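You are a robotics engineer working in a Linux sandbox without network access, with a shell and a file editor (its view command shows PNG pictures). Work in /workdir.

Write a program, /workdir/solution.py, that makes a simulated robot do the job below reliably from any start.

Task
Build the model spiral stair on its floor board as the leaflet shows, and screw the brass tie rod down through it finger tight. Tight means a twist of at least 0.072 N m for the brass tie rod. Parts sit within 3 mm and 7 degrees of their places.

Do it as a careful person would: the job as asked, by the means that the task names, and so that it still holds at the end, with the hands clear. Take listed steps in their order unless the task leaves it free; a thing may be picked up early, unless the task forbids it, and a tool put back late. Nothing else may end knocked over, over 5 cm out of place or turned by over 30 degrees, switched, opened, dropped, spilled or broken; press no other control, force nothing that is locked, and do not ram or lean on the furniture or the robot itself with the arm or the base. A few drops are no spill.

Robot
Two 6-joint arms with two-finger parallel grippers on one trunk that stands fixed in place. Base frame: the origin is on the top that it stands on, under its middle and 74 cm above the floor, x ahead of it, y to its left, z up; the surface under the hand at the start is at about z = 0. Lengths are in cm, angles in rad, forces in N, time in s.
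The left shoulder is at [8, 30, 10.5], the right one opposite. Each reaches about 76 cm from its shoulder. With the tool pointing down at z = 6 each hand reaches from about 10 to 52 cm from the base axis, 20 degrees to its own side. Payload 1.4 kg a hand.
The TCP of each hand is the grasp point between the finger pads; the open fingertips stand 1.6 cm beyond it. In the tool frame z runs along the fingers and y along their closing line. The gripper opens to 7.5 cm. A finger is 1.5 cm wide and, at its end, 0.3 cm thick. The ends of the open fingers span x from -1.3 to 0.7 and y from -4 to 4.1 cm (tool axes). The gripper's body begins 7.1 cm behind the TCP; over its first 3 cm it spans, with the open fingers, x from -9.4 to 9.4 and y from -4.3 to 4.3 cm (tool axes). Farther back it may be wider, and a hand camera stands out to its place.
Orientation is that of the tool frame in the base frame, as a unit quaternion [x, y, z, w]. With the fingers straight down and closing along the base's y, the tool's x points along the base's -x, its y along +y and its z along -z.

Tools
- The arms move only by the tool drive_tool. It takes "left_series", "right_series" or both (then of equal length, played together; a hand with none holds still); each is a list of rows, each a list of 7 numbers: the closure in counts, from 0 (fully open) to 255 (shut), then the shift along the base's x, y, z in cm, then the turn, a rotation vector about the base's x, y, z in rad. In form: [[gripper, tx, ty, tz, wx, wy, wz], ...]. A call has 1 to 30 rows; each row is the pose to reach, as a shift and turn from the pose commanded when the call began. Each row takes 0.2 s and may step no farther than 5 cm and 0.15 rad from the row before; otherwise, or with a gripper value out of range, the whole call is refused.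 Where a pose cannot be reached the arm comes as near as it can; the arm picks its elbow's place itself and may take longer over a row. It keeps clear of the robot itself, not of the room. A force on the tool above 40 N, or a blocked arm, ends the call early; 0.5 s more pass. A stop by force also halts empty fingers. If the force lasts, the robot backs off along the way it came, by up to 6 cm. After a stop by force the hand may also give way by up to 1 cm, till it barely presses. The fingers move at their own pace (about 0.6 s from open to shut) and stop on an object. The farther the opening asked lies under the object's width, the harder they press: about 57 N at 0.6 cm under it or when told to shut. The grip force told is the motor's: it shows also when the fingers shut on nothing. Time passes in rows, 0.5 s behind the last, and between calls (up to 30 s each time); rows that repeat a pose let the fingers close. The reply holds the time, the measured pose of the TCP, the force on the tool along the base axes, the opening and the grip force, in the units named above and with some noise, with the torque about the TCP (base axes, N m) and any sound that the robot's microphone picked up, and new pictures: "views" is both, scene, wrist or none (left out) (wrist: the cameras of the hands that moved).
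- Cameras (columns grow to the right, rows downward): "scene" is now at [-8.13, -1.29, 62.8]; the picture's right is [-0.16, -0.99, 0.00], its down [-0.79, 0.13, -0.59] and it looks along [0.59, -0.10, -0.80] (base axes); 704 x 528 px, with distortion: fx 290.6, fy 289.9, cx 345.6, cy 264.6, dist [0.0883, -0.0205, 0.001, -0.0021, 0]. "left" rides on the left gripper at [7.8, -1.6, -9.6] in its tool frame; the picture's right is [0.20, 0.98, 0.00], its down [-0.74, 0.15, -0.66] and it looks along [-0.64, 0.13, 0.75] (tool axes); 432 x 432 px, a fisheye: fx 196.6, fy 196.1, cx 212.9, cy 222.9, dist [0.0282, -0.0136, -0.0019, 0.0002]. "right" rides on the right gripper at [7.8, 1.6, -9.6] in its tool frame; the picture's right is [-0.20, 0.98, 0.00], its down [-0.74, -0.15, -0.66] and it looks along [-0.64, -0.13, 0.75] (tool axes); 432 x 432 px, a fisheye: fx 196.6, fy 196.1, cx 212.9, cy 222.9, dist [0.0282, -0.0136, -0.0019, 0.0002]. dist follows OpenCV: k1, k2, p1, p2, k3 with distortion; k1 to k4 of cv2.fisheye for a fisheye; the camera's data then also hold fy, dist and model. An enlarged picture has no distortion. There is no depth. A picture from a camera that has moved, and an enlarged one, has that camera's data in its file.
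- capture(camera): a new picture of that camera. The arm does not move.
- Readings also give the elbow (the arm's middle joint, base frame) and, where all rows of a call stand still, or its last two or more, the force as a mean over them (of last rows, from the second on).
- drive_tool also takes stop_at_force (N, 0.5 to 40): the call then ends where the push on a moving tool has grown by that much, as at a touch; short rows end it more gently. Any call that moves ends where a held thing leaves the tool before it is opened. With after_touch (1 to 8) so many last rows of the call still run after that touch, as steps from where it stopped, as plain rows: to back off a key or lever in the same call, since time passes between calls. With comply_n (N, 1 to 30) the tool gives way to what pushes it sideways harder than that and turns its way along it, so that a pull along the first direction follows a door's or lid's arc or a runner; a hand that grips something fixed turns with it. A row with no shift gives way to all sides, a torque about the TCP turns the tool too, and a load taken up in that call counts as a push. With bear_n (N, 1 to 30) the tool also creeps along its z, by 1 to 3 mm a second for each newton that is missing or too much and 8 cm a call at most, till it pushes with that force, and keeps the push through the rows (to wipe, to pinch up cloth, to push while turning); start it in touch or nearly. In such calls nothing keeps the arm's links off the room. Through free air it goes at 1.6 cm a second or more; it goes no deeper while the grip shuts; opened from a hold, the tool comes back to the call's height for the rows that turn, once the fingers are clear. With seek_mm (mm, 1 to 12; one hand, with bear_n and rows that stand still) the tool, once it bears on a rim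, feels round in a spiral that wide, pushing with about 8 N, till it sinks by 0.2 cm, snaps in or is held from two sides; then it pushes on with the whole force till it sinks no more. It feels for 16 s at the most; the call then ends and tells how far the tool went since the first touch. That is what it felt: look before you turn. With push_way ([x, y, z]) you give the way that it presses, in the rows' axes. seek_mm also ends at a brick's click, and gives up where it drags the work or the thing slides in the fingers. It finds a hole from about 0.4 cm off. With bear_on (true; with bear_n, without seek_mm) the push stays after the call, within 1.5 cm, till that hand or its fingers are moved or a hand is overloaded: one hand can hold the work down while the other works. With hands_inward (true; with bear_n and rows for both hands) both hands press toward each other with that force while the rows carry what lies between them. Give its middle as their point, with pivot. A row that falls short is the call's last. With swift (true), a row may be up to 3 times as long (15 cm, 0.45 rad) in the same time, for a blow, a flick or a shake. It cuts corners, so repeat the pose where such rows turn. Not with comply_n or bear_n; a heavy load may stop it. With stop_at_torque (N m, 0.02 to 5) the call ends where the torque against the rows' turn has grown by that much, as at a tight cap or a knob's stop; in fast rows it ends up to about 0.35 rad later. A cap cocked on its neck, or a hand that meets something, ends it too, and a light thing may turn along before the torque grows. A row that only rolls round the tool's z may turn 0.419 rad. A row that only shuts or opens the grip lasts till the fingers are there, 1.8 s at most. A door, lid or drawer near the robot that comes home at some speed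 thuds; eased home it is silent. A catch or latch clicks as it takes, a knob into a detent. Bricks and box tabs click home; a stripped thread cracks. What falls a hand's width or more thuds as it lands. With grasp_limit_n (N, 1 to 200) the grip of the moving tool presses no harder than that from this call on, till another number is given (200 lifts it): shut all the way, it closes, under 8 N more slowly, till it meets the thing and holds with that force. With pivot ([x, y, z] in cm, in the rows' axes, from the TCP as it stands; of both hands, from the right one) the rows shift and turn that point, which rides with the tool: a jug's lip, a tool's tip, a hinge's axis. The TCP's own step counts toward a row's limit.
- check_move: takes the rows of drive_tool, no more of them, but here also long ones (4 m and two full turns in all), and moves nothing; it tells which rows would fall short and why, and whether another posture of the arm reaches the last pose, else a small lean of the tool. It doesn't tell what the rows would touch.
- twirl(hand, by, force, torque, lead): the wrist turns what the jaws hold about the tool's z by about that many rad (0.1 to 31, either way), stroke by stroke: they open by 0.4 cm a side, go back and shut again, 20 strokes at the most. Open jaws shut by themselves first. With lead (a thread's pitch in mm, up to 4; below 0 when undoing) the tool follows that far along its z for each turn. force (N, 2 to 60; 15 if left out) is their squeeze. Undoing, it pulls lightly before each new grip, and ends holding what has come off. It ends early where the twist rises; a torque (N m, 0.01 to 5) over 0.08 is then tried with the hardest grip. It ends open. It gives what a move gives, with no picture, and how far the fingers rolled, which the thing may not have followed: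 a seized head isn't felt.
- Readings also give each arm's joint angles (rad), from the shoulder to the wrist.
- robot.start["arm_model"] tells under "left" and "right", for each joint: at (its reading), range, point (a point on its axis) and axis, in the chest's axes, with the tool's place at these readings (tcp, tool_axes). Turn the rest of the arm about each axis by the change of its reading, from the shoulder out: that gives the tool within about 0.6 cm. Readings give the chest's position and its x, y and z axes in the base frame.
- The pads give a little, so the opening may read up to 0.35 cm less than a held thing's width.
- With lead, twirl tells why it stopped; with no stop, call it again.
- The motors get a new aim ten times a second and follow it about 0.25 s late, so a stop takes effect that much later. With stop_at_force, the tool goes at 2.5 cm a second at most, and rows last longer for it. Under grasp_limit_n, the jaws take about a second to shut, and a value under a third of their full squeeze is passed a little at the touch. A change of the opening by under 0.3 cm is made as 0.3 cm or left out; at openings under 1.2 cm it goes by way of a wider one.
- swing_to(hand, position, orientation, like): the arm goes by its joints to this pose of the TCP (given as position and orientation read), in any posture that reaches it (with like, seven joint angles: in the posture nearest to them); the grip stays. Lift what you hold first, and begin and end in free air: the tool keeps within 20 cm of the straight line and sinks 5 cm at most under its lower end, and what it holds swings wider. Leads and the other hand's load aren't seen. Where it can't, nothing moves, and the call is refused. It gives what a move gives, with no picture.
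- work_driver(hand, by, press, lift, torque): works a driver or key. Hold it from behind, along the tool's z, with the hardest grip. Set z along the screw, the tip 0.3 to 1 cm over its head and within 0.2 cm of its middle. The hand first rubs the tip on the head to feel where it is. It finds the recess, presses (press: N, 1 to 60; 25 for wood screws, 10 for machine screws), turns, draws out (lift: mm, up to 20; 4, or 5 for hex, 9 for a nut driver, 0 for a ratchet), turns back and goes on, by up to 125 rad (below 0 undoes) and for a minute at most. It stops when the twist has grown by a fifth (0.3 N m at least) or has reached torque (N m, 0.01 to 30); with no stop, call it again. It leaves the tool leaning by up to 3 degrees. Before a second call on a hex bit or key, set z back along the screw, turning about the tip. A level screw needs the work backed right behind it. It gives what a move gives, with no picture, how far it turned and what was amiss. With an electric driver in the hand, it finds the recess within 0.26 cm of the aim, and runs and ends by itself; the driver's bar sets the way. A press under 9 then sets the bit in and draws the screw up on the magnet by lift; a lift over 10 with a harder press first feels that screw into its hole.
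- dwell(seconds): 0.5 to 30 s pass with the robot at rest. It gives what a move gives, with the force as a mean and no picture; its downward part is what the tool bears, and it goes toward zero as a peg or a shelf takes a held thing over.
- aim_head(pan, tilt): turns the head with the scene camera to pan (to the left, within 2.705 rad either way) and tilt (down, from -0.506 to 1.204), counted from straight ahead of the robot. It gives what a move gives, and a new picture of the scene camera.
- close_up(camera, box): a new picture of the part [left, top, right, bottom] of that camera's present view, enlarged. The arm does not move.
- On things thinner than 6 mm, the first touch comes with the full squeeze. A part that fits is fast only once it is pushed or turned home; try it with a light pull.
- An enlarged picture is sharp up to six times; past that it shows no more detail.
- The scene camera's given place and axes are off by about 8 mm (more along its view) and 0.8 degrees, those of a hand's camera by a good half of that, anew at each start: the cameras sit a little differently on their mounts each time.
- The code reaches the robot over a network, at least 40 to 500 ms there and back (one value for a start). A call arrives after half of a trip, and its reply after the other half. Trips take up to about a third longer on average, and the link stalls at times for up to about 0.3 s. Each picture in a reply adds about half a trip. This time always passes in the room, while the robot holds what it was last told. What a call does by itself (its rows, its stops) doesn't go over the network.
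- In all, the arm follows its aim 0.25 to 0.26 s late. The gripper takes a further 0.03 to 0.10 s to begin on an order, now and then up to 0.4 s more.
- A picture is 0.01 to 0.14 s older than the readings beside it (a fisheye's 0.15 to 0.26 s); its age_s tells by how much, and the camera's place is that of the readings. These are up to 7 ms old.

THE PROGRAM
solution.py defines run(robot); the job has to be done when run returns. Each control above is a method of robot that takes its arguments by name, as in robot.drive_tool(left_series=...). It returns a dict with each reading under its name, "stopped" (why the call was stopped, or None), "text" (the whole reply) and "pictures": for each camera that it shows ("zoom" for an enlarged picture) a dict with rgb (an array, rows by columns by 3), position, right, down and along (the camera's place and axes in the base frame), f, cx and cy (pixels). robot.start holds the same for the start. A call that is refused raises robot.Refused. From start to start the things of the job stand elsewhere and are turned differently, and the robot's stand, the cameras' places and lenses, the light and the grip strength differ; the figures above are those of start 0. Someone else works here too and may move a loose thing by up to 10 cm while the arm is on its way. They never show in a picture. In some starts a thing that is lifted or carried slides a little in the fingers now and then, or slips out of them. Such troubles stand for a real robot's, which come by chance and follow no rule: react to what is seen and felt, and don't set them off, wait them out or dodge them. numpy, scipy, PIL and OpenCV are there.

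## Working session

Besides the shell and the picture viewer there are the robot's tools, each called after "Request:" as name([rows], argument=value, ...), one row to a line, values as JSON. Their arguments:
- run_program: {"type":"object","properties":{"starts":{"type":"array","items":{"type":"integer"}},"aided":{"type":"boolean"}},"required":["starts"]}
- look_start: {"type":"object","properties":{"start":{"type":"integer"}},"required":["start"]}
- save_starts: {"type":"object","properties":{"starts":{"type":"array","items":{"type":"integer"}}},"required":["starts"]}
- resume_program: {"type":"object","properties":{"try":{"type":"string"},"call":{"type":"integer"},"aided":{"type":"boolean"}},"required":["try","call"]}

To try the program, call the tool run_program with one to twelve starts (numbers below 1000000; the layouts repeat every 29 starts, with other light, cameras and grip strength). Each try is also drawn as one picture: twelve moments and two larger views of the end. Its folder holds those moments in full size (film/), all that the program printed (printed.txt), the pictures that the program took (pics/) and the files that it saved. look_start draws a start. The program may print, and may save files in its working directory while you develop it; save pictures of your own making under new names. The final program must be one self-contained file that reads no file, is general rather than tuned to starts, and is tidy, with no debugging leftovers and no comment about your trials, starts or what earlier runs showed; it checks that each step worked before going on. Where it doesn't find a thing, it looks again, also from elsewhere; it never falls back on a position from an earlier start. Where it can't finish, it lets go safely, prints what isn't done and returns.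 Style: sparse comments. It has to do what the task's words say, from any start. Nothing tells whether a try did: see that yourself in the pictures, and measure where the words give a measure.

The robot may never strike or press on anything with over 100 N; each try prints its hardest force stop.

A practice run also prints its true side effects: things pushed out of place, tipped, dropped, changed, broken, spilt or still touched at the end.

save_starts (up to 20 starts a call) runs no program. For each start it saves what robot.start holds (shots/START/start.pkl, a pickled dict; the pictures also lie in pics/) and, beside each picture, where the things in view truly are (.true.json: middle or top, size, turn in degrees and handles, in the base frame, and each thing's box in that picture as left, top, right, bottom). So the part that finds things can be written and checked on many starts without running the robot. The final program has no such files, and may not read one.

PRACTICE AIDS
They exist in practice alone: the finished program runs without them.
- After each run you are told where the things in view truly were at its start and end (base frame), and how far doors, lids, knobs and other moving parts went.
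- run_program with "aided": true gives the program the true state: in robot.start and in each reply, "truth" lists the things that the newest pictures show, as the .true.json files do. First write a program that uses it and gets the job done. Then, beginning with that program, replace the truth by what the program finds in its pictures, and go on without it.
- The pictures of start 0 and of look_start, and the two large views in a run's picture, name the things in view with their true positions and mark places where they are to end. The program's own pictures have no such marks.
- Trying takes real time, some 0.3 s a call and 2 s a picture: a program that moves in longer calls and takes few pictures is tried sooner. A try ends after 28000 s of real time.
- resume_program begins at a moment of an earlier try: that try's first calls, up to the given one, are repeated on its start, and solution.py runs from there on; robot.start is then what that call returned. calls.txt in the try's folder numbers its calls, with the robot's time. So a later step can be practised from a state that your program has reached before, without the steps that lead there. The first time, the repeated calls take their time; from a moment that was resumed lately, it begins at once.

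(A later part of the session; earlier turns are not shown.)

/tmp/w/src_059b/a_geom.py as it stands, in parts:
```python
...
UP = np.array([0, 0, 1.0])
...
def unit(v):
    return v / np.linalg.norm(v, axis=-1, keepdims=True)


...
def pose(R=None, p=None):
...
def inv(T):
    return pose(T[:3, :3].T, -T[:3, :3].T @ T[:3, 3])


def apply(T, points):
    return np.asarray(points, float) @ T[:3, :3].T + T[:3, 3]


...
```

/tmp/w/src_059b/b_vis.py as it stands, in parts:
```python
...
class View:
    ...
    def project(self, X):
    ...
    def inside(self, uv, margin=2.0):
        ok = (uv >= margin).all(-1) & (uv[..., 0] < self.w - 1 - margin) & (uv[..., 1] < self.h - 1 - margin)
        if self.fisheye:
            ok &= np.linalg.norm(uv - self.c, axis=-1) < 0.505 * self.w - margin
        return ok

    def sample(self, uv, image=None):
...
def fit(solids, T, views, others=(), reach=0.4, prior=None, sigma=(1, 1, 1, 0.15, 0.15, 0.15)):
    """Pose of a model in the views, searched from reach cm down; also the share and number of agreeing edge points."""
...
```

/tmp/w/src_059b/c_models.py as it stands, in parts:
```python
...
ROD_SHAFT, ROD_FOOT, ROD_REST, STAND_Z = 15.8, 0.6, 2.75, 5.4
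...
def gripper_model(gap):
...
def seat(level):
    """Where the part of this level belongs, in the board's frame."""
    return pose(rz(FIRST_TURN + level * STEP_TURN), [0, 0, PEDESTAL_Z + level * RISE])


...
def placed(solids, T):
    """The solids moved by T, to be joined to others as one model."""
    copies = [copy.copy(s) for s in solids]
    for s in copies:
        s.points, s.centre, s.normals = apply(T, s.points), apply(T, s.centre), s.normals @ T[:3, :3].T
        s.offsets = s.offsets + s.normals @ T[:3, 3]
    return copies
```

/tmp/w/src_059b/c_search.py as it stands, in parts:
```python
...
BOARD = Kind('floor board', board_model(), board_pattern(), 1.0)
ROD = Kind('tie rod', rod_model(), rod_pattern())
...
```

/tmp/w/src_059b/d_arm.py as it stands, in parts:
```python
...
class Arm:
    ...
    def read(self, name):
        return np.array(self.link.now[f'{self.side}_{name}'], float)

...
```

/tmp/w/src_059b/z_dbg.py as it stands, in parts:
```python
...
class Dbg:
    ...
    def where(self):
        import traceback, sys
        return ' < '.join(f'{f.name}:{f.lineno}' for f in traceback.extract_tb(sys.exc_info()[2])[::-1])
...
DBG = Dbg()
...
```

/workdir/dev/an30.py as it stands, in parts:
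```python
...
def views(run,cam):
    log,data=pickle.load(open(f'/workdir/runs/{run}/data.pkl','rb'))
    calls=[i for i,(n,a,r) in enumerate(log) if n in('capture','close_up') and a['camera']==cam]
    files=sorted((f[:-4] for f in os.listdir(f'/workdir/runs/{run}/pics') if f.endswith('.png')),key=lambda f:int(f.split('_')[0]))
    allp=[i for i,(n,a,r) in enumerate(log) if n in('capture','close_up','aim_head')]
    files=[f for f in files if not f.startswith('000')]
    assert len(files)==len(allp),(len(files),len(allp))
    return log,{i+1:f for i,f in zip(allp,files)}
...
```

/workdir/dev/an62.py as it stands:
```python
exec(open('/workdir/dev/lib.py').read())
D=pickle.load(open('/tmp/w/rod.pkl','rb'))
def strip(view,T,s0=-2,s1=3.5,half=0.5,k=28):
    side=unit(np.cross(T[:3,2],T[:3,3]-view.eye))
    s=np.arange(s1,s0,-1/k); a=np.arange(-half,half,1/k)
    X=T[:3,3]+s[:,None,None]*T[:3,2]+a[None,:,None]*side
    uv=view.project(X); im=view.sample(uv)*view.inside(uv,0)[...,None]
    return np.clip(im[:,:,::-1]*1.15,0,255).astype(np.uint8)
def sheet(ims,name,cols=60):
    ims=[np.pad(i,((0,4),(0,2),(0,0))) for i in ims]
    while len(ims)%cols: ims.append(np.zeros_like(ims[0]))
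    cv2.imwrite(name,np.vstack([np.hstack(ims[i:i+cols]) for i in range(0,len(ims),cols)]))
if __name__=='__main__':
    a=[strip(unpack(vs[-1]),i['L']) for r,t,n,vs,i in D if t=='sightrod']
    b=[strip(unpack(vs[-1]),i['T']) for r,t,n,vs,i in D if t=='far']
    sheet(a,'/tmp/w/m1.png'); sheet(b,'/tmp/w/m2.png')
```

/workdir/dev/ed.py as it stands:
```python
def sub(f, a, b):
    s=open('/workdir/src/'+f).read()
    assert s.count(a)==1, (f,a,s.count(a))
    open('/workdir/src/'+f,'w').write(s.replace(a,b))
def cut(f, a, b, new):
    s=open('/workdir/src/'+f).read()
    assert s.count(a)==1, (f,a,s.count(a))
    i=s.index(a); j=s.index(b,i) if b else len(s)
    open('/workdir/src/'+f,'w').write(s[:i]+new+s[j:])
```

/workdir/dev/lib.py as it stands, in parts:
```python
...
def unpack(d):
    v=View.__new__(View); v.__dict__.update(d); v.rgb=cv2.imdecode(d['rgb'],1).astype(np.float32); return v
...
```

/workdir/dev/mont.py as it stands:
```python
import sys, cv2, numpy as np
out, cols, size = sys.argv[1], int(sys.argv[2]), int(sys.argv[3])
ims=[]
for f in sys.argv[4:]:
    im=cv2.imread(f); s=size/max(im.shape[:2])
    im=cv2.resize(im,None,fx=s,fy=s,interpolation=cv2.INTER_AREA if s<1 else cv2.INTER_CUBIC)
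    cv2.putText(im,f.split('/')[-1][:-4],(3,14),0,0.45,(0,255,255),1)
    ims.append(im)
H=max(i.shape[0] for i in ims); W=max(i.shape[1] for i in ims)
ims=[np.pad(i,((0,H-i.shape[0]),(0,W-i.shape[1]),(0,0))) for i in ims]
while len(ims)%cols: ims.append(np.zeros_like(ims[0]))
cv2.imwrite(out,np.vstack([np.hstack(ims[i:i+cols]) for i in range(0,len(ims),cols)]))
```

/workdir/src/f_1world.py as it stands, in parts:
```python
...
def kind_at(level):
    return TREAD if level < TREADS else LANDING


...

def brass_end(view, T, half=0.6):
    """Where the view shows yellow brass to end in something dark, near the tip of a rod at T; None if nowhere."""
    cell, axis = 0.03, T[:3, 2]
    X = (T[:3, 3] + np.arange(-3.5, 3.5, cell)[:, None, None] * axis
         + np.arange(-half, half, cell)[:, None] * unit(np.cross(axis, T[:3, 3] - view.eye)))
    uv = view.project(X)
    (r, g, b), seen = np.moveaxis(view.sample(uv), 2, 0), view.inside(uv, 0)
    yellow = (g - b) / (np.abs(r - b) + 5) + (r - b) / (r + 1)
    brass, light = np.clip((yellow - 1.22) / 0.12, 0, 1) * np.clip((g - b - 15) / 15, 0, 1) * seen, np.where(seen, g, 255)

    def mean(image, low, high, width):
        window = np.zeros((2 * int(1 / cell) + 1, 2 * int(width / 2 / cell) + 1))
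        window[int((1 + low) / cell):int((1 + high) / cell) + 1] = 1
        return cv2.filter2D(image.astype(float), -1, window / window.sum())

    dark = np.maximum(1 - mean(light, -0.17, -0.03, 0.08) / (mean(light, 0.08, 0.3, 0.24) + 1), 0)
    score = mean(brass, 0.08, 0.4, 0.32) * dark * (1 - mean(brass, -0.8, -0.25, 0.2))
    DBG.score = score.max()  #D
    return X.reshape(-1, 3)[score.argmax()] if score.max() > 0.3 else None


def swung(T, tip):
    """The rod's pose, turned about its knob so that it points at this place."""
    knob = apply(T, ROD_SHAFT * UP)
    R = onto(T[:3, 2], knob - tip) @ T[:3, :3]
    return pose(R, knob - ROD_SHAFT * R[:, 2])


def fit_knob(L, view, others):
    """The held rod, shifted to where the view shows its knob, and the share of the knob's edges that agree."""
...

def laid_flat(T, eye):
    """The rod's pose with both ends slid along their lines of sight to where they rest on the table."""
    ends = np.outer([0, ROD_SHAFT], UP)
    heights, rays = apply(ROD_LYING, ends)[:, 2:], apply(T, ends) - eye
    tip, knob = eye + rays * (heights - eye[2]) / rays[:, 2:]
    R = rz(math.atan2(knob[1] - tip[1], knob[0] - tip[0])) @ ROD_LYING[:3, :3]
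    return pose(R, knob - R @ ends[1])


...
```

```bash
cd /workdir; grep -E "rod held|sight rod|second sight|tip " runs/051_start112/log.txt | cut -c1-150 | head -20; ls runs/051_start112/*sightrod* runs/051_start129/*sightrod*; python3 dev/mont.py /tmp/w/m1.png 1 1400 runs/051_start112/d0466_sightrod.jpg runs/051_start129/d0602_sightrod.jpg
```

```text
[445 679s] rod held [-1.8  -1.06 -0.01  0.99  0.46  0.8 ] 0.893 1.48
[451 686s] rod held [-0.49  0.16  1.76  0.48  1.01  0.71] 0.719 1.48
[454 686s] sight rod [ 0.21 -0.31  2.15 36.8   0.59 -0.48] mouth [-0.   -0.01 18.1 ] knob [-0.36 -0.15  1.17] 0.886 0.834 innov [-3.08  1.4   0.39  0.
[458 686s] sight rod [ 0.21 -0.29  2.13 37.69  0.56 -0.54] mouth [-0.   -0.01 18.09] knob [-0.35 -0.15  1.18] 0.889 0.838 innov [ 0.04 -0.03 -0.09 -0.
[459 686s]    second sight [ 0.2  -1.33  2.11] 0.88 False 1
[459 686s]    tip [-0.74  0.13  1.46] miss 0.669
[466 700s] sight rod [-0.21  0.34  1.85 39.61  5.36  2.49] mouth [-0.   -0.01 18.1 ] knob [-1.22 -0.01  2.39] 0.766 0.861 innov [ 0.8   0.15  0.05 -0.
[467 700s]    second sight [-0.25  0.12  1.6 ] 1.0 False 2
[467 700s]    tip [0.24 0.22 1.62] miss 0.408
[474 709s] sight rod [-0.43 -0.11  1.07 43.02  1.24 -0.61] mouth [-0.   -0.01 18.09] knob [-0.38 -0.19  1.14] 0.901 0.823 innov [-0.07  0.49 -0.13  0.
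[475 709s]    second sight [-0.4   0.07  0.79] 1.0 False 1
[475 709s]    tip [0.03 0.4  1.05] miss 0.188
[481 717s] sight rod [-0.11  0.03  0.48 42.59  1.94  0.01] mouth [-0.   -0.   18.09] knob [-0.37 -0.15  1.12] 0.896 0.827 innov [ 0.03 -0.54 -0.23  0.
[482 717s]    second sight [-0.08 -0.07  0.65] 0.965 False 1
[482 717s]    tip [0.06 0.07 0.47] miss 0.102
[489 726s] sight rod [-0.09 -0.01  0.47 42.74  1.92  0.06] mouth [-0.   -0.   18.09] knob [-0.38 -0.15  1.13] 0.907 0.82 innov [ 0.02 -0.01  0.15 -0.0
[490 726s]    second sight [-0.05 -0.14  0.69] 0.933 False 1
[490 726s]    tip [0.02 0.06 0.46] miss 0.068
[496 734s] sight rod [-0.26 -0.19 -0.58 41.28  3.98  1.53] mouth [-0.    0.   18.09] knob [-0.3  -0.16  1.16] 0.891 0.811 innov [ 0.37 -0.17 -0.37 -0.
runs/051_start112/d0454_sightrod.jpg
runs/051_start112/d0458_sightrod.jpg
runs/051_start112/d0466_sightrod.jpg
runs/051_start112/d0474_sightrod.jpg
runs/051_start112/d0481_sightrod.jpg
runs/051_start112/d0489_sightrod.jpg
runs/051_start112/d0496_sightrod.jpg
runs/051_start129/d0584_sightrod.jpg
runs/051_start129/d0588_sightrod.jpg
runs/051_start129/d0594_sightrod.jpg
runs/051_start129/d0602_sightrod.jpg
runs/051_start129/d0610_sightrod.jpg
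runs/051_start129/d0616_sightrod.jpg
runs/051_start129/d0621_sightrod.jpg
```

View /tmp/w/m1.png

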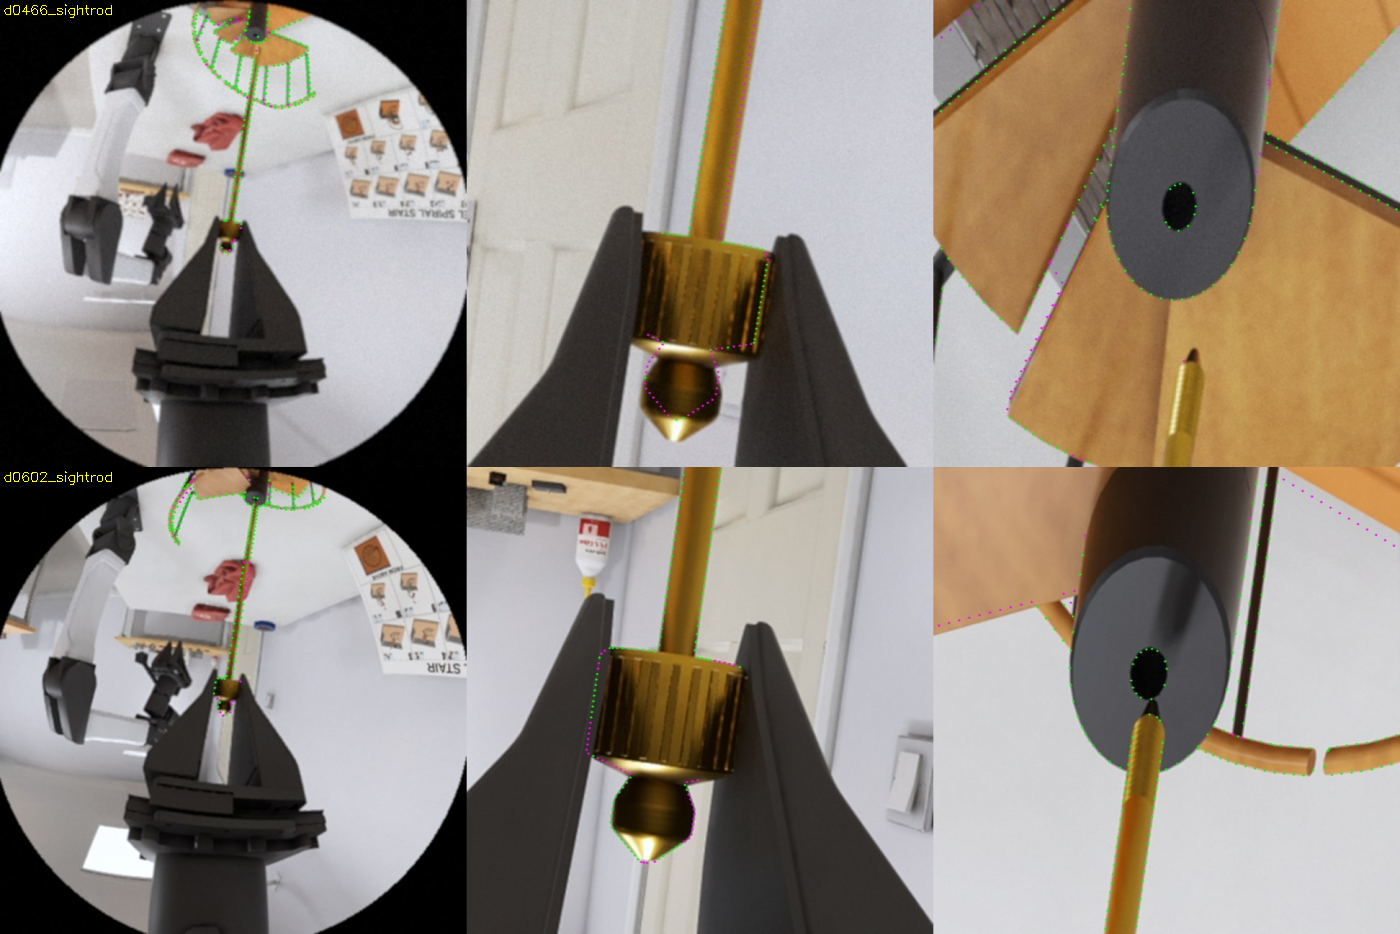

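```bash
cd /workdir; cat dev/ed.py; cat > /tmp/w/e2.py <<'E'
exec(open('/workdir/dev/ed.py').read())
cut('f_1world.py','def brass_end(','def swung(','''def rod_tip(view, T):
    """Where the view shows the tip of a rod near T, from yellow brass that ends in something dark; None if nowhere."""
    cell, axis, sight = 0.03, T[:3, 2], unit(T[:3, 3] - view.eye)
    side = np.cross(axis, sight)
    X = T[:3, 3] + np.arange(-5, 5, cell)[:, None, None] * axis + np.arange(-1.6, 1.6, cell)[:, None] * unit(side)
    uv = view.project(X)
    (r, g, b), seen = np.moveaxis(view.sample(uv), 2, 0), view.inside(uv, 0)
    yellow = (g - b) / (np.abs(r - b) + 5) + (r - b) / (r + 1)
    brass, light = np.clip((yellow - 1.22) / 0.12, 0, 1) * np.clip((g - b - 15) / 15, 0, 1) * seen, np.where(seen, g, 255)

    def mean(image, low, high, width):
        window = np.zeros((2 * int(1 / cell) + 1, 2 * int(width / 2 / cell) + 1))
        window[int((1 + low) / cell):int((1 + high) / cell) + 1] = 1
        return cv2.filter2D(image.astype(float), -1, window / window.sum())

    dark = np.maximum(1 - mean(light, -0.17, -0.03, 0.08) / (mean(light, 0.08, 0.3, 0.24) + 1), 0)
    score = mean(brass, 0.08, 0.4, 0.32) * dark * (1 - mean(brass, -0.8, -0.25, 0.2))
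    DBG.score = score.max()  #D
    if score.max() < 0.3:
        return None
    return X.reshape(-1, 3)[score.argmax()] - (0.25 + 0.19 * (axis @ sight) / np.linalg.norm(side)) * axis


def pass_by(eye, place, point):
    """How far from a point the line of sight to a place goes."""
    return np.linalg.norm(np.cross(unit(place - eye), point - eye))


''')
sub('f_1world.py','''def laid_flat(T, eye):''','''def track_rod(L, views, others):
    """The held rod by its knob in the second view and its tip in the third; also the share of agreeing edges, and the tip if seen."""
    L, knob = fit_knob(L, views[1], others)
    eye, tip = views[2].eye, rod_tip(views[2], L)
    if tip is not None:
        ray, arm = unit(tip - eye), apply(L, ROD_SHAFT * UP) - eye
        L = swung(L, eye + ray * (ray @ arm + math.sqrt(max(ROD_SHAFT ** 2 - arm @ arm + (ray @ arm) ** 2, 0))))
    else:
        L = fit(ROD.solids, L, views, others, 0.4, sigma=[1] * 3 + [0.002] * 3)[0]
    L, share, _ = fit(ROD.solids, L, views, others, 0.1, sigma=[1] * 3 + [0.002] * 3)
    DBG.knob = knob  #D
    return L, share * (knob > 0.4), tip


def laid_flat(T, eye):''')
E
python3 /tmp/w/e2.py; cat > dev/an66.py <<'E'
__name__="x"; exec(open("/workdir/dev/an62.py").read())
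import time, sys
rng=np.random.default_rng(0)
rows=[]; t0=time.time(); prev=None
k=lambda T: apply(T,(ROD_SHAFT+.55)*UP)
stair0=BOARD.solids+[s for j in range(10) for s in placed(kind_at(j).solids,seat(j))]
ims=[]
for r,t,n,vs,i in D:
    if t not in('sightrod','rodheld') or r[:3] not in sys.argv[1:]: continue
    V=[unpack(v) for v in vs]; L=i['L']; others=[(gripper_model(round(i['gap'],1)),np.eye(4))]+([(stair0,i['B'])] if 'B' in i else [])
    start=prev[1] if prev and prev[0]==r else L
    start=start@pose(None,[0,0,0])
    T0,s0,tip=track_rod(start,V,others); sc=DBG.score; kn=DBG.knob
    P=swung(T0@pose(None,[rng.normal()*.1,rng.normal()*.05,rng.uniform(-1,1)]),T0[:3,3]+rng.normal(size=3)*[1,.3,1])
    T1,s1,tip1=track_rod(P,V,others)
    prev=(r,T0)
    d0=T0[:3,3]-L[:3,3]; d1=T1[:3,3]-T0[:3,3]
    off=pass_by(V[2].eye,tip,T0[:3,3]) if tip is not None else np.nan
    rows.append((s0,s1,kn,sc,np.linalg.norm(d0),np.linalg.norm(d1),off))
    if min(s0,s1)<0.6 or rows[-1][5]>0.25 or not off<0.12: print(r,t,n,'share %.2f %.2f knob %.2f tip %.2f off %.2f'%(s0,s1,kn,sc,off),k(T0),d0,d1, (inv(i['M'])@T0)[:3,3] if 'M' in i else '')
    im=strip(V[2],T0,-1.5,2.5); im[70,:4]=im[70,-4:]=(0,255,0) if tip is not None else (255,0,255); ims.append(im)
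sheet(ims,'/tmp/w/m1.png')
print(np.nanpercentile(rows,[0,5,25,50,75,95,100],axis=0),time.time()-t0,len(rows))
E
python3 dev/an66.py 059 051 044
```

```text
def sub(f, a, b):
    s=open('/workdir/src/'+f).read()
    assert s.count(a)==1, (f,a,s.count(a))
    open('/workdir/src/'+f,'w').write(s.replace(a,b))
def cut(f, a, b, new):
    s=open('/workdir/src/'+f).read()
    assert s.count(a)==1, (f,a,s.count(a))
    i=s.index(a); j=s.index(b,i) if b else len(s)
    open('/workdir/src/'+f,'w').write(s[:i]+new+s[j:])
044_start116 rodheld 450 share 0.95 0.94 knob 0.82 tip 0.23 off nan [-0.35 -0.02  0.96] [-0.  0.  0.] [-0.17 -0.04  0.2 ] 
044_start116 rodheld 456 share 0.88 0.87 knob 0.78 tip 0.74 off 0.01 [-0.34 -0.03  0.92] [-0.  0.  0.] [ 0.17  0.03 -0.2 ] 
044_start116 sightrod 488 share 0.89 0.69 knob 0.80 tip 0.62 off 0.04 [-0.35 -0.05  0.97] [-0.46 -0.12  0.56] [-0.56 -0.08  0.64] [ 0.14  0.16 -0.57]
044_start117 rodheld 443 share 0.94 0.79 knob 0.84 tip 0.26 off nan [0.03 0.05 0.84] [ 0.01 -0.   -0.01] [-0.78  0.07  0.93] 
044_start117 sightrod 456 share 0.91 0.90 knob 0.76 tip 0.56 off 0.01 [-0.03  0.13  0.95] [-0.24  0.04  0.3 ] [ 0.17 -0.03 -0.21] [-0.52 -0.03  2.08]
044_start117 sightrod 472 share 0.90 0.89 knob 0.74 tip 0.92 off 0.02 [-0.08  0.14  0.91] [ 0. -0. -0.] [-0.18  0.04  0.22] [-0.08  0.09  0.44]
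044_start118 rodheld 453 share 0.95 0.45 knob 0.84 tip 0.26 off nan [-0.14  0.06  1.16] [ 0.01  0.   -0.02] [ 0.9  -0.13 -1.41] 
044_start118 sightrod 503 share 0.92 0.88 knob 0.80 tip 0.67 off 0.05 [-0.17  0.05  1.19] [-0.59 -0.12  0.78] [ 0.22  0.   -0.28] [ 0.16  0.33 -0.66]
044_start119 rodheld 482 share 0.96 0.45 knob 0.86 tip 0.24 off nan [-0.54 -0.09  1.29] [ 0.  0. -0.] [ 0.95 -0.06 -1.64] 
044_start119 sightrod 491 share 0.91 0.92 knob 0.86 tip 0.65 off 0.05 [-0.68 -0.13  1.22] [ 0.02  0.02 -0.03] [-0.16 -0.02  0.25] [-0.75 -0.24  2.09]
044_start120 rodheld 494 share 0.91 0.70 knob 0.77 tip 0.21 off nan [-0.13  0.12  1.08] [ 0.  0. -0.] [-0.41 -0.08  0.47] 
044_start121 rodheld 472 share 0.94 0.25 knob 0.86 tip 0.18 off nan [-0.18  0.03  0.92] [ 0.  0. -0.] [ 0.06  0.64 -0.13] 
044_start122 rodheld 453 share 0.93 0.69 knob 0.81 tip 0.21 off nan [-0.23 -0.05  1.13] [-0. -0. -0.] [ 0.03  0.02 -0.03] 
044_start122 rodheld 459 share 0.82 0.41 knob 0.78 tip 0.69 off 0.03 [-0.13  0.07  1.01] [ 0.   -0.   -0.01] [ 0.06 -0.01  0.19] 
044_start124 rodheld 502 share 0.94 0.34 knob 0.88 tip 0.23 off nan [-0.05  0.08  0.87] [-0.  0. -0.] [-0.49  0.31  0.7 ] 
044_start124 sightrod 511 share 0.89 0.87 knob 0.82 tip 0.73 off 0.03 [-0.04  0.11  0.85] [-0.03  0.01  0.04] [ 0.15  0.05 -0.2 ] [-0.1  -0.4   1.56]
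044_start125 rodheld 555 share 0.92 0.71 knob 0.79 tip 0.24 off nan [ 0.18 -0.09  1.02] [ 0.    0.   -0.01] [ 0.16 -0.1  -0.2 ] 
044_start126 rodheld 446 share 0.94 0.62 knob 0.81 tip 0.24 off nan [-0.3   0.02  0.98] [-0.  0.  0.] [-0.07 -0.19  0.11] 
044_start126 rodheld 452 share 0.81 0.81 knob 0.72 tip 0.44 off 0.00 [-0.3  -0.1   1.09] [0. 0. 0.] [ 0.18 -0.03 -0.23] 
044_start127 rodheld 491 share 0.92 0.91 knob 0.77 tip 0.22 off nan [-0.25  0.12  0.83] [ 0.01  0.   -0.01] [-0.27 -0.04  0.33] 
044_start127 rodheld 497 share 0.84 0.82 knob 0.74 tip 0.66 off 0.01 [-0.21  0.11  0.84] [-0.    0.    0.01] [ 0.18  0.02 -0.22] 
051_start110 rodheld 482 share 0.95 0.84 knob 0.81 tip 0.22 off nan [-0.29  0.04  0.93] [-0. -0.  0.] [ 0.17  0.04 -0.24] 
051_start110 sightrod 509 share 0.88 0.90 knob 0.75 tip 0.68 off 0.08 [-0.33  0.1   0.97] [-0.59 -0.12  0.73] [ 0.18  0.06 -0.22] [ 0.32  0.4  -0.83]
051_start112 rodheld 445 share 0.89 0.75 knob 0.79 tip 0.14 off nan [-0.34 -0.14  1.07] [ 0. -0. -0.] [ 0.9  -0.21 -1.2 ] 
051_start112 sightrod 496 share 0.91 0.90 knob 0.81 tip 0.54 off 0.05 [-0.37 -0.14  1.24] [-0.37  0.07  0.44] [-0.2   0.02  0.23] [ 0.15  0.21 -0.6 ]
051_start113 rodheld 459 share 0.96 0.79 knob 0.84 tip 0.25 off nan [-0.08  0.03  1.17] [-0.03  0.01  0.03] [ 0.91 -0.21 -1.22] 
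051_start113 sightrod 494 share 0.86 0.92 knob 0.84 tip 0.58 off 0.03 [-0.15  0.01  1.27] [-0.55  0.1   0.69] [ 0.19 -0.03 -0.23] [ 0.21 -0.16 -0.62]
051_start114 rodheld 413 share 0.92 0.91 knob 0.73 tip 0.23 off nan [-0.18  0.07  1.  ] [ 0.01  0.   -0.01] [-0.01  0.   -0.03] 
051_start115 rodheld 445 share 0.95 0.51 knob 0.83 tip 0.21 off nan [-0.34  0.01  1.06] [-0. -0.  0.] [ 0.33 -0.23 -0.46] 
051_start128 rodheld 400 share 0.96 0.80 knob 0.87 tip 0.21 off nan [0.22 0.04 1.17] [-0. -0. -0.] [-1.23  0.14  1.03] 
051_start129 rodheld 575 share 0.91 0.82 knob 0.77 tip 0.25 off nan [-0.32  0.15  0.94] [ 0.  0. -0.] [ 0.69 -0.14 -0.95] 
051_start129 sightrod 621 share 0.84 0.83 knob 0.61 tip 0.63 off 0.24 [-0.25  0.22  0.89] [-0.09  0.01  0.11] [-0.2   0.04  0.26] [ 0.12 -0.01 -0.49]
051_start130 rodheld 434 share 0.92 0.91 knob 0.85 tip 0.30 off nan [-0.3   0.04  0.94] [ 0.01  0.   -0.01] [ 0.11  0.03 -0.15] 
051_start130 sightrod 447 share 0.93 0.93 knob 0.83 tip 0.66 off 0.03 [-0.35  0.03  0.99] [-0.38 -0.08  0.49] [ 0.16  0.03 -0.2 ] [-0.32 -0.07  2.11]
051_start130 sightrod 460 share 0.89 0.92 knob 0.84 tip 0.69 off 0.01 [-0.38  0.03  0.96] [-0.48 -0.14  0.62] [ 0.19  0.06 -0.24] [ 0.1   0.13 -0.52]
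051_start146 rodheld 458 share 0.95 0.58 knob 0.87 tip 0.22 off nan [ 0.01 -0.05  1.24] [-0.  0.  0.] [ 0.11 -0.24 -0.17] 
051_start152 rodheld 457 share 0.91 0.87 knob 0.80 tip 0.32 off 0.01 [-0.37  0.01  1.12] [-0.13 -0.03  0.18] [ 0.3   0.06 -0.43] 
051_start152 sightrod 466 share 0.91 0.91 knob 0.79 tip 0.78 off 0.03 [-0.34  0.05  1.12] [-0.49 -0.1   0.7 ] [ 0.15  0.   -0.21] [-0.41  0.02  1.57]
051_start154 rodheld 712 share 0.94 0.49 knob 0.91 tip 0.21 off nan [-0.21  0.1   0.96] [ 0.  0. -0.] [ 0.84 -0.1  -1.14] 
059_start160 rodheld 530 share 0.94 0.90 knob 0.76 tip 0.21 off nan [-0.08  0.1   1.13] [ 0. -0. -0.] [-0.52  0.08  0.59] 
059_start160 sightrod 583 share 0.84 0.47 knob 0.69 tip 0.55 off 0.04 [-0.22  0.2   1.25] [0.3  0.14 1.79] [-0.03 -0.01  0.04] [ 0.21 -0.04 -0.44]
059_start160 sightrod 599 share 0.89 0.46 knob 0.73 tip 0.83 off 0.01 [-0.19  0.17  1.26] [0.13 0.08 0.89] [ 0.12 -0.02  0.06] [ 0.54 -0.45  0.07]
059_start160 sightrod 661 share 0.87 0.86 knob 0.71 tip 0.85 off 0.02 [-0.15  0.14  1.23] [0.14 0.08 0.96] [ 0.22 -0.03 -0.26] [ 0.55 -0.28  0.1 ]
059_start160 sightrod 668 share 0.86 0.83 knob 0.72 tip 0.72 off 0.22 [-0.19  0.16  1.25] [-0.44  0.16  1.44] [ 0.26 -0.03 -0.25] [ 1.67 -0.87  0.59]
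059_start161 rodheld 444 share 0.95 0.75 knob 0.85 tip 0.26 off nan [-0.17 -0.01  1.11] [ 0. -0. -0.] [ 0.85 -0.27 -1.14] 
059_start161 sightrod 472 share 0.93 0.50 knob 0.77 tip 0.72 off 0.01 [-0.23  0.    1.16] [-0.92 -0.03 -0.81] [-2.71  0.09  2.92] [ 0.03 -0.07  1.39]
059_start161 sightrod 486 share 0.91 0.36 knob 0.87 tip 0.77 off 0.02 [-0.09 -0.01  0.98] [-1.18 -0.01 -0.87] [-0.02 -0.02 -0.04] [-0.05 -0.03  1.9 ]
059_start162 rodheld 519 share 0.95 0.85 knob 0.85 tip 0.21 off nan [-0.25  0.04  0.95] [-0.  0.  0.] [0.03 0.   0.04] 
059_start162 sightrod 554 share 0.93 0.91 knob 0.78 tip 0.35 off 0.21 [-0.42  0.06  1.12] [-1.14 -0.29  1.29] [ 0.23  0.01 -0.24] [ 0.87  0.85 -1.08]
059_start163 rodheld 530 share 0.95 0.75 knob 0.86 tip 0.23 off nan [-0.15 -0.03  0.98] [ 0. -0. -0.] [ 0.46 -0.1  -0.81] 
059_start164 rodheld 434 share 0.98 0.68 knob 0.92 tip 0.20 off nan [-0.61  0.02  1.57] [ 0.   -0.   -0.01] [-0.03  0.05  0.1 ] 
059_start164 sightrod 468 share 0.92 0.95 knob 0.93 tip 0.58 off 0.17 [-0.52 -0.    1.51] [-0.38  0.08  0.68] [-0.07  0.01  0.09] [ 0.24  0.03 -0.62]
059_start165 rodheld 461 share 0.93 0.74 knob 0.82 tip 0.28 off nan [0.43 0.03 1.05] [ 0. -0.  0.] [ 0.71 -0.11 -0.68] 
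059_start165 rodheld 467 share 0.89 0.80 knob 0.87 tip 0.27 off nan [0.24 0.05 1.24] [-0.    0.    0.01] [-0.5  -0.02  0.47] 
059_start165 sightrod 470 share 0.93 0.90 knob 0.83 tip 0.29 off nan [0.23 0.06 1.25] [-0.05  0.02  0.06] [-0.04 -0.    0.04] [-0.08  0.39  1.35]
059_start167 rodheld 453 share 0.96 0.92 knob 0.89 tip 0.25 off nan [-0.16  0.06  0.98] [ 0. -0. -0.] [ 0.18 -0.05 -0.2 ] 
059_start167 rodheld 459 share 0.94 0.93 knob 0.81 tip 0.66 off 0.01 [-0.32  0.08  1.16] [ 0.01 -0.   -0.01] [ 0.17 -0.04 -0.19] 
059_start167 sightrod 489 share 0.94 0.95 knob 0.86 tip 0.52 off 0.04 [-0.35  0.08  1.23] [-0.51  0.12  0.59] [ 0.17 -0.04 -0.19] [-0.16  0.13 -0.5 ]
059_start168 rodheld 407 share 0.95 0.69 knob 0.91 tip 0.19 off nan [-0.22  0.03  0.88] [ 0.  0. -0.] [-0.42 -0.08  0.42] 
059_start168 sightrod 416 share 0.89 0.87 knob 0.84 tip 0.75 off 0.01 [-0.21  0.01  0.92] [-0.    0.01 -0.  ] [ 0.21  0.05 -0.28] [-0.7  -0.14  1.56]
059_start169 rodheld 456 share 0.93 0.91 knob 0.87 tip 0.24 off nan [0.01 0.13 1.66] [-0. -0. -0.] [-0.51  0.1   0.57] 
059_start169 rodheld 462 share 0.86 0.83 knob 0.82 tip 0.49 off 0.03 [0.09 0.12 1.66] [ 0.   -0.01 -0.  ] [-0.16  0.03  0.19] 
059_start170 rodheld 455 share 0.93 0.85 knob 0.83 tip 0.22 off nan [-0.2   0.06  0.94] [ 0.01 -0.   -0.01] [-0.69  0.1   0.76] 
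059_start170 rodheld 461 share 0.91 0.44 knob 0.81 tip 0.61 off 0.02 [-0.19  0.08  0.92] [-0.  0.  0.] [-0.22  0.02  0.29] 
059_start170 sightrod 517 share 0.89 0.34 knob 0.80 tip 0.79 off 0.03 [-0.2   0.09  0.93] [ 0.05  0.04 -0.06] [-0.02 -0.02 -0.1 ] [ 0.08 -0.07  0.34]
059_start171 rodheld 374 share 0.95 0.73 knob 0.81 tip 0.22 off nan [-0.28  0.07  1.25] [-0.01  0.    0.01] [ 0.7  -0.2  -0.93] 
059_start171 rodheld 380 share 0.81 0.78 knob 0.82 tip 0.69 off 0.02 [-0.33 -0.    1.29] [-0.37  0.18  0.48] [-0.2  -0.02  0.25] 
[[0.7  0.25 0.58 0.14 0.   0.   0.  ]
 [0.81 0.62 0.7  0.22 0.   0.   0.  ]
 [0.88 0.83 0.78 0.56 0.   0.02 0.01]
 [0.9  0.89 0.81 0.67 0.03 0.07 0.02]
 [0.92 0.91 0.84 0.79 0.38 0.21 0.03]
 [0.95 0.94 0.88 0.89 1.09 0.91 0.07]
 [0.98 0.97 0.95 0.92 1.82 3.98 0.24]] 89.87225270271301 278
```

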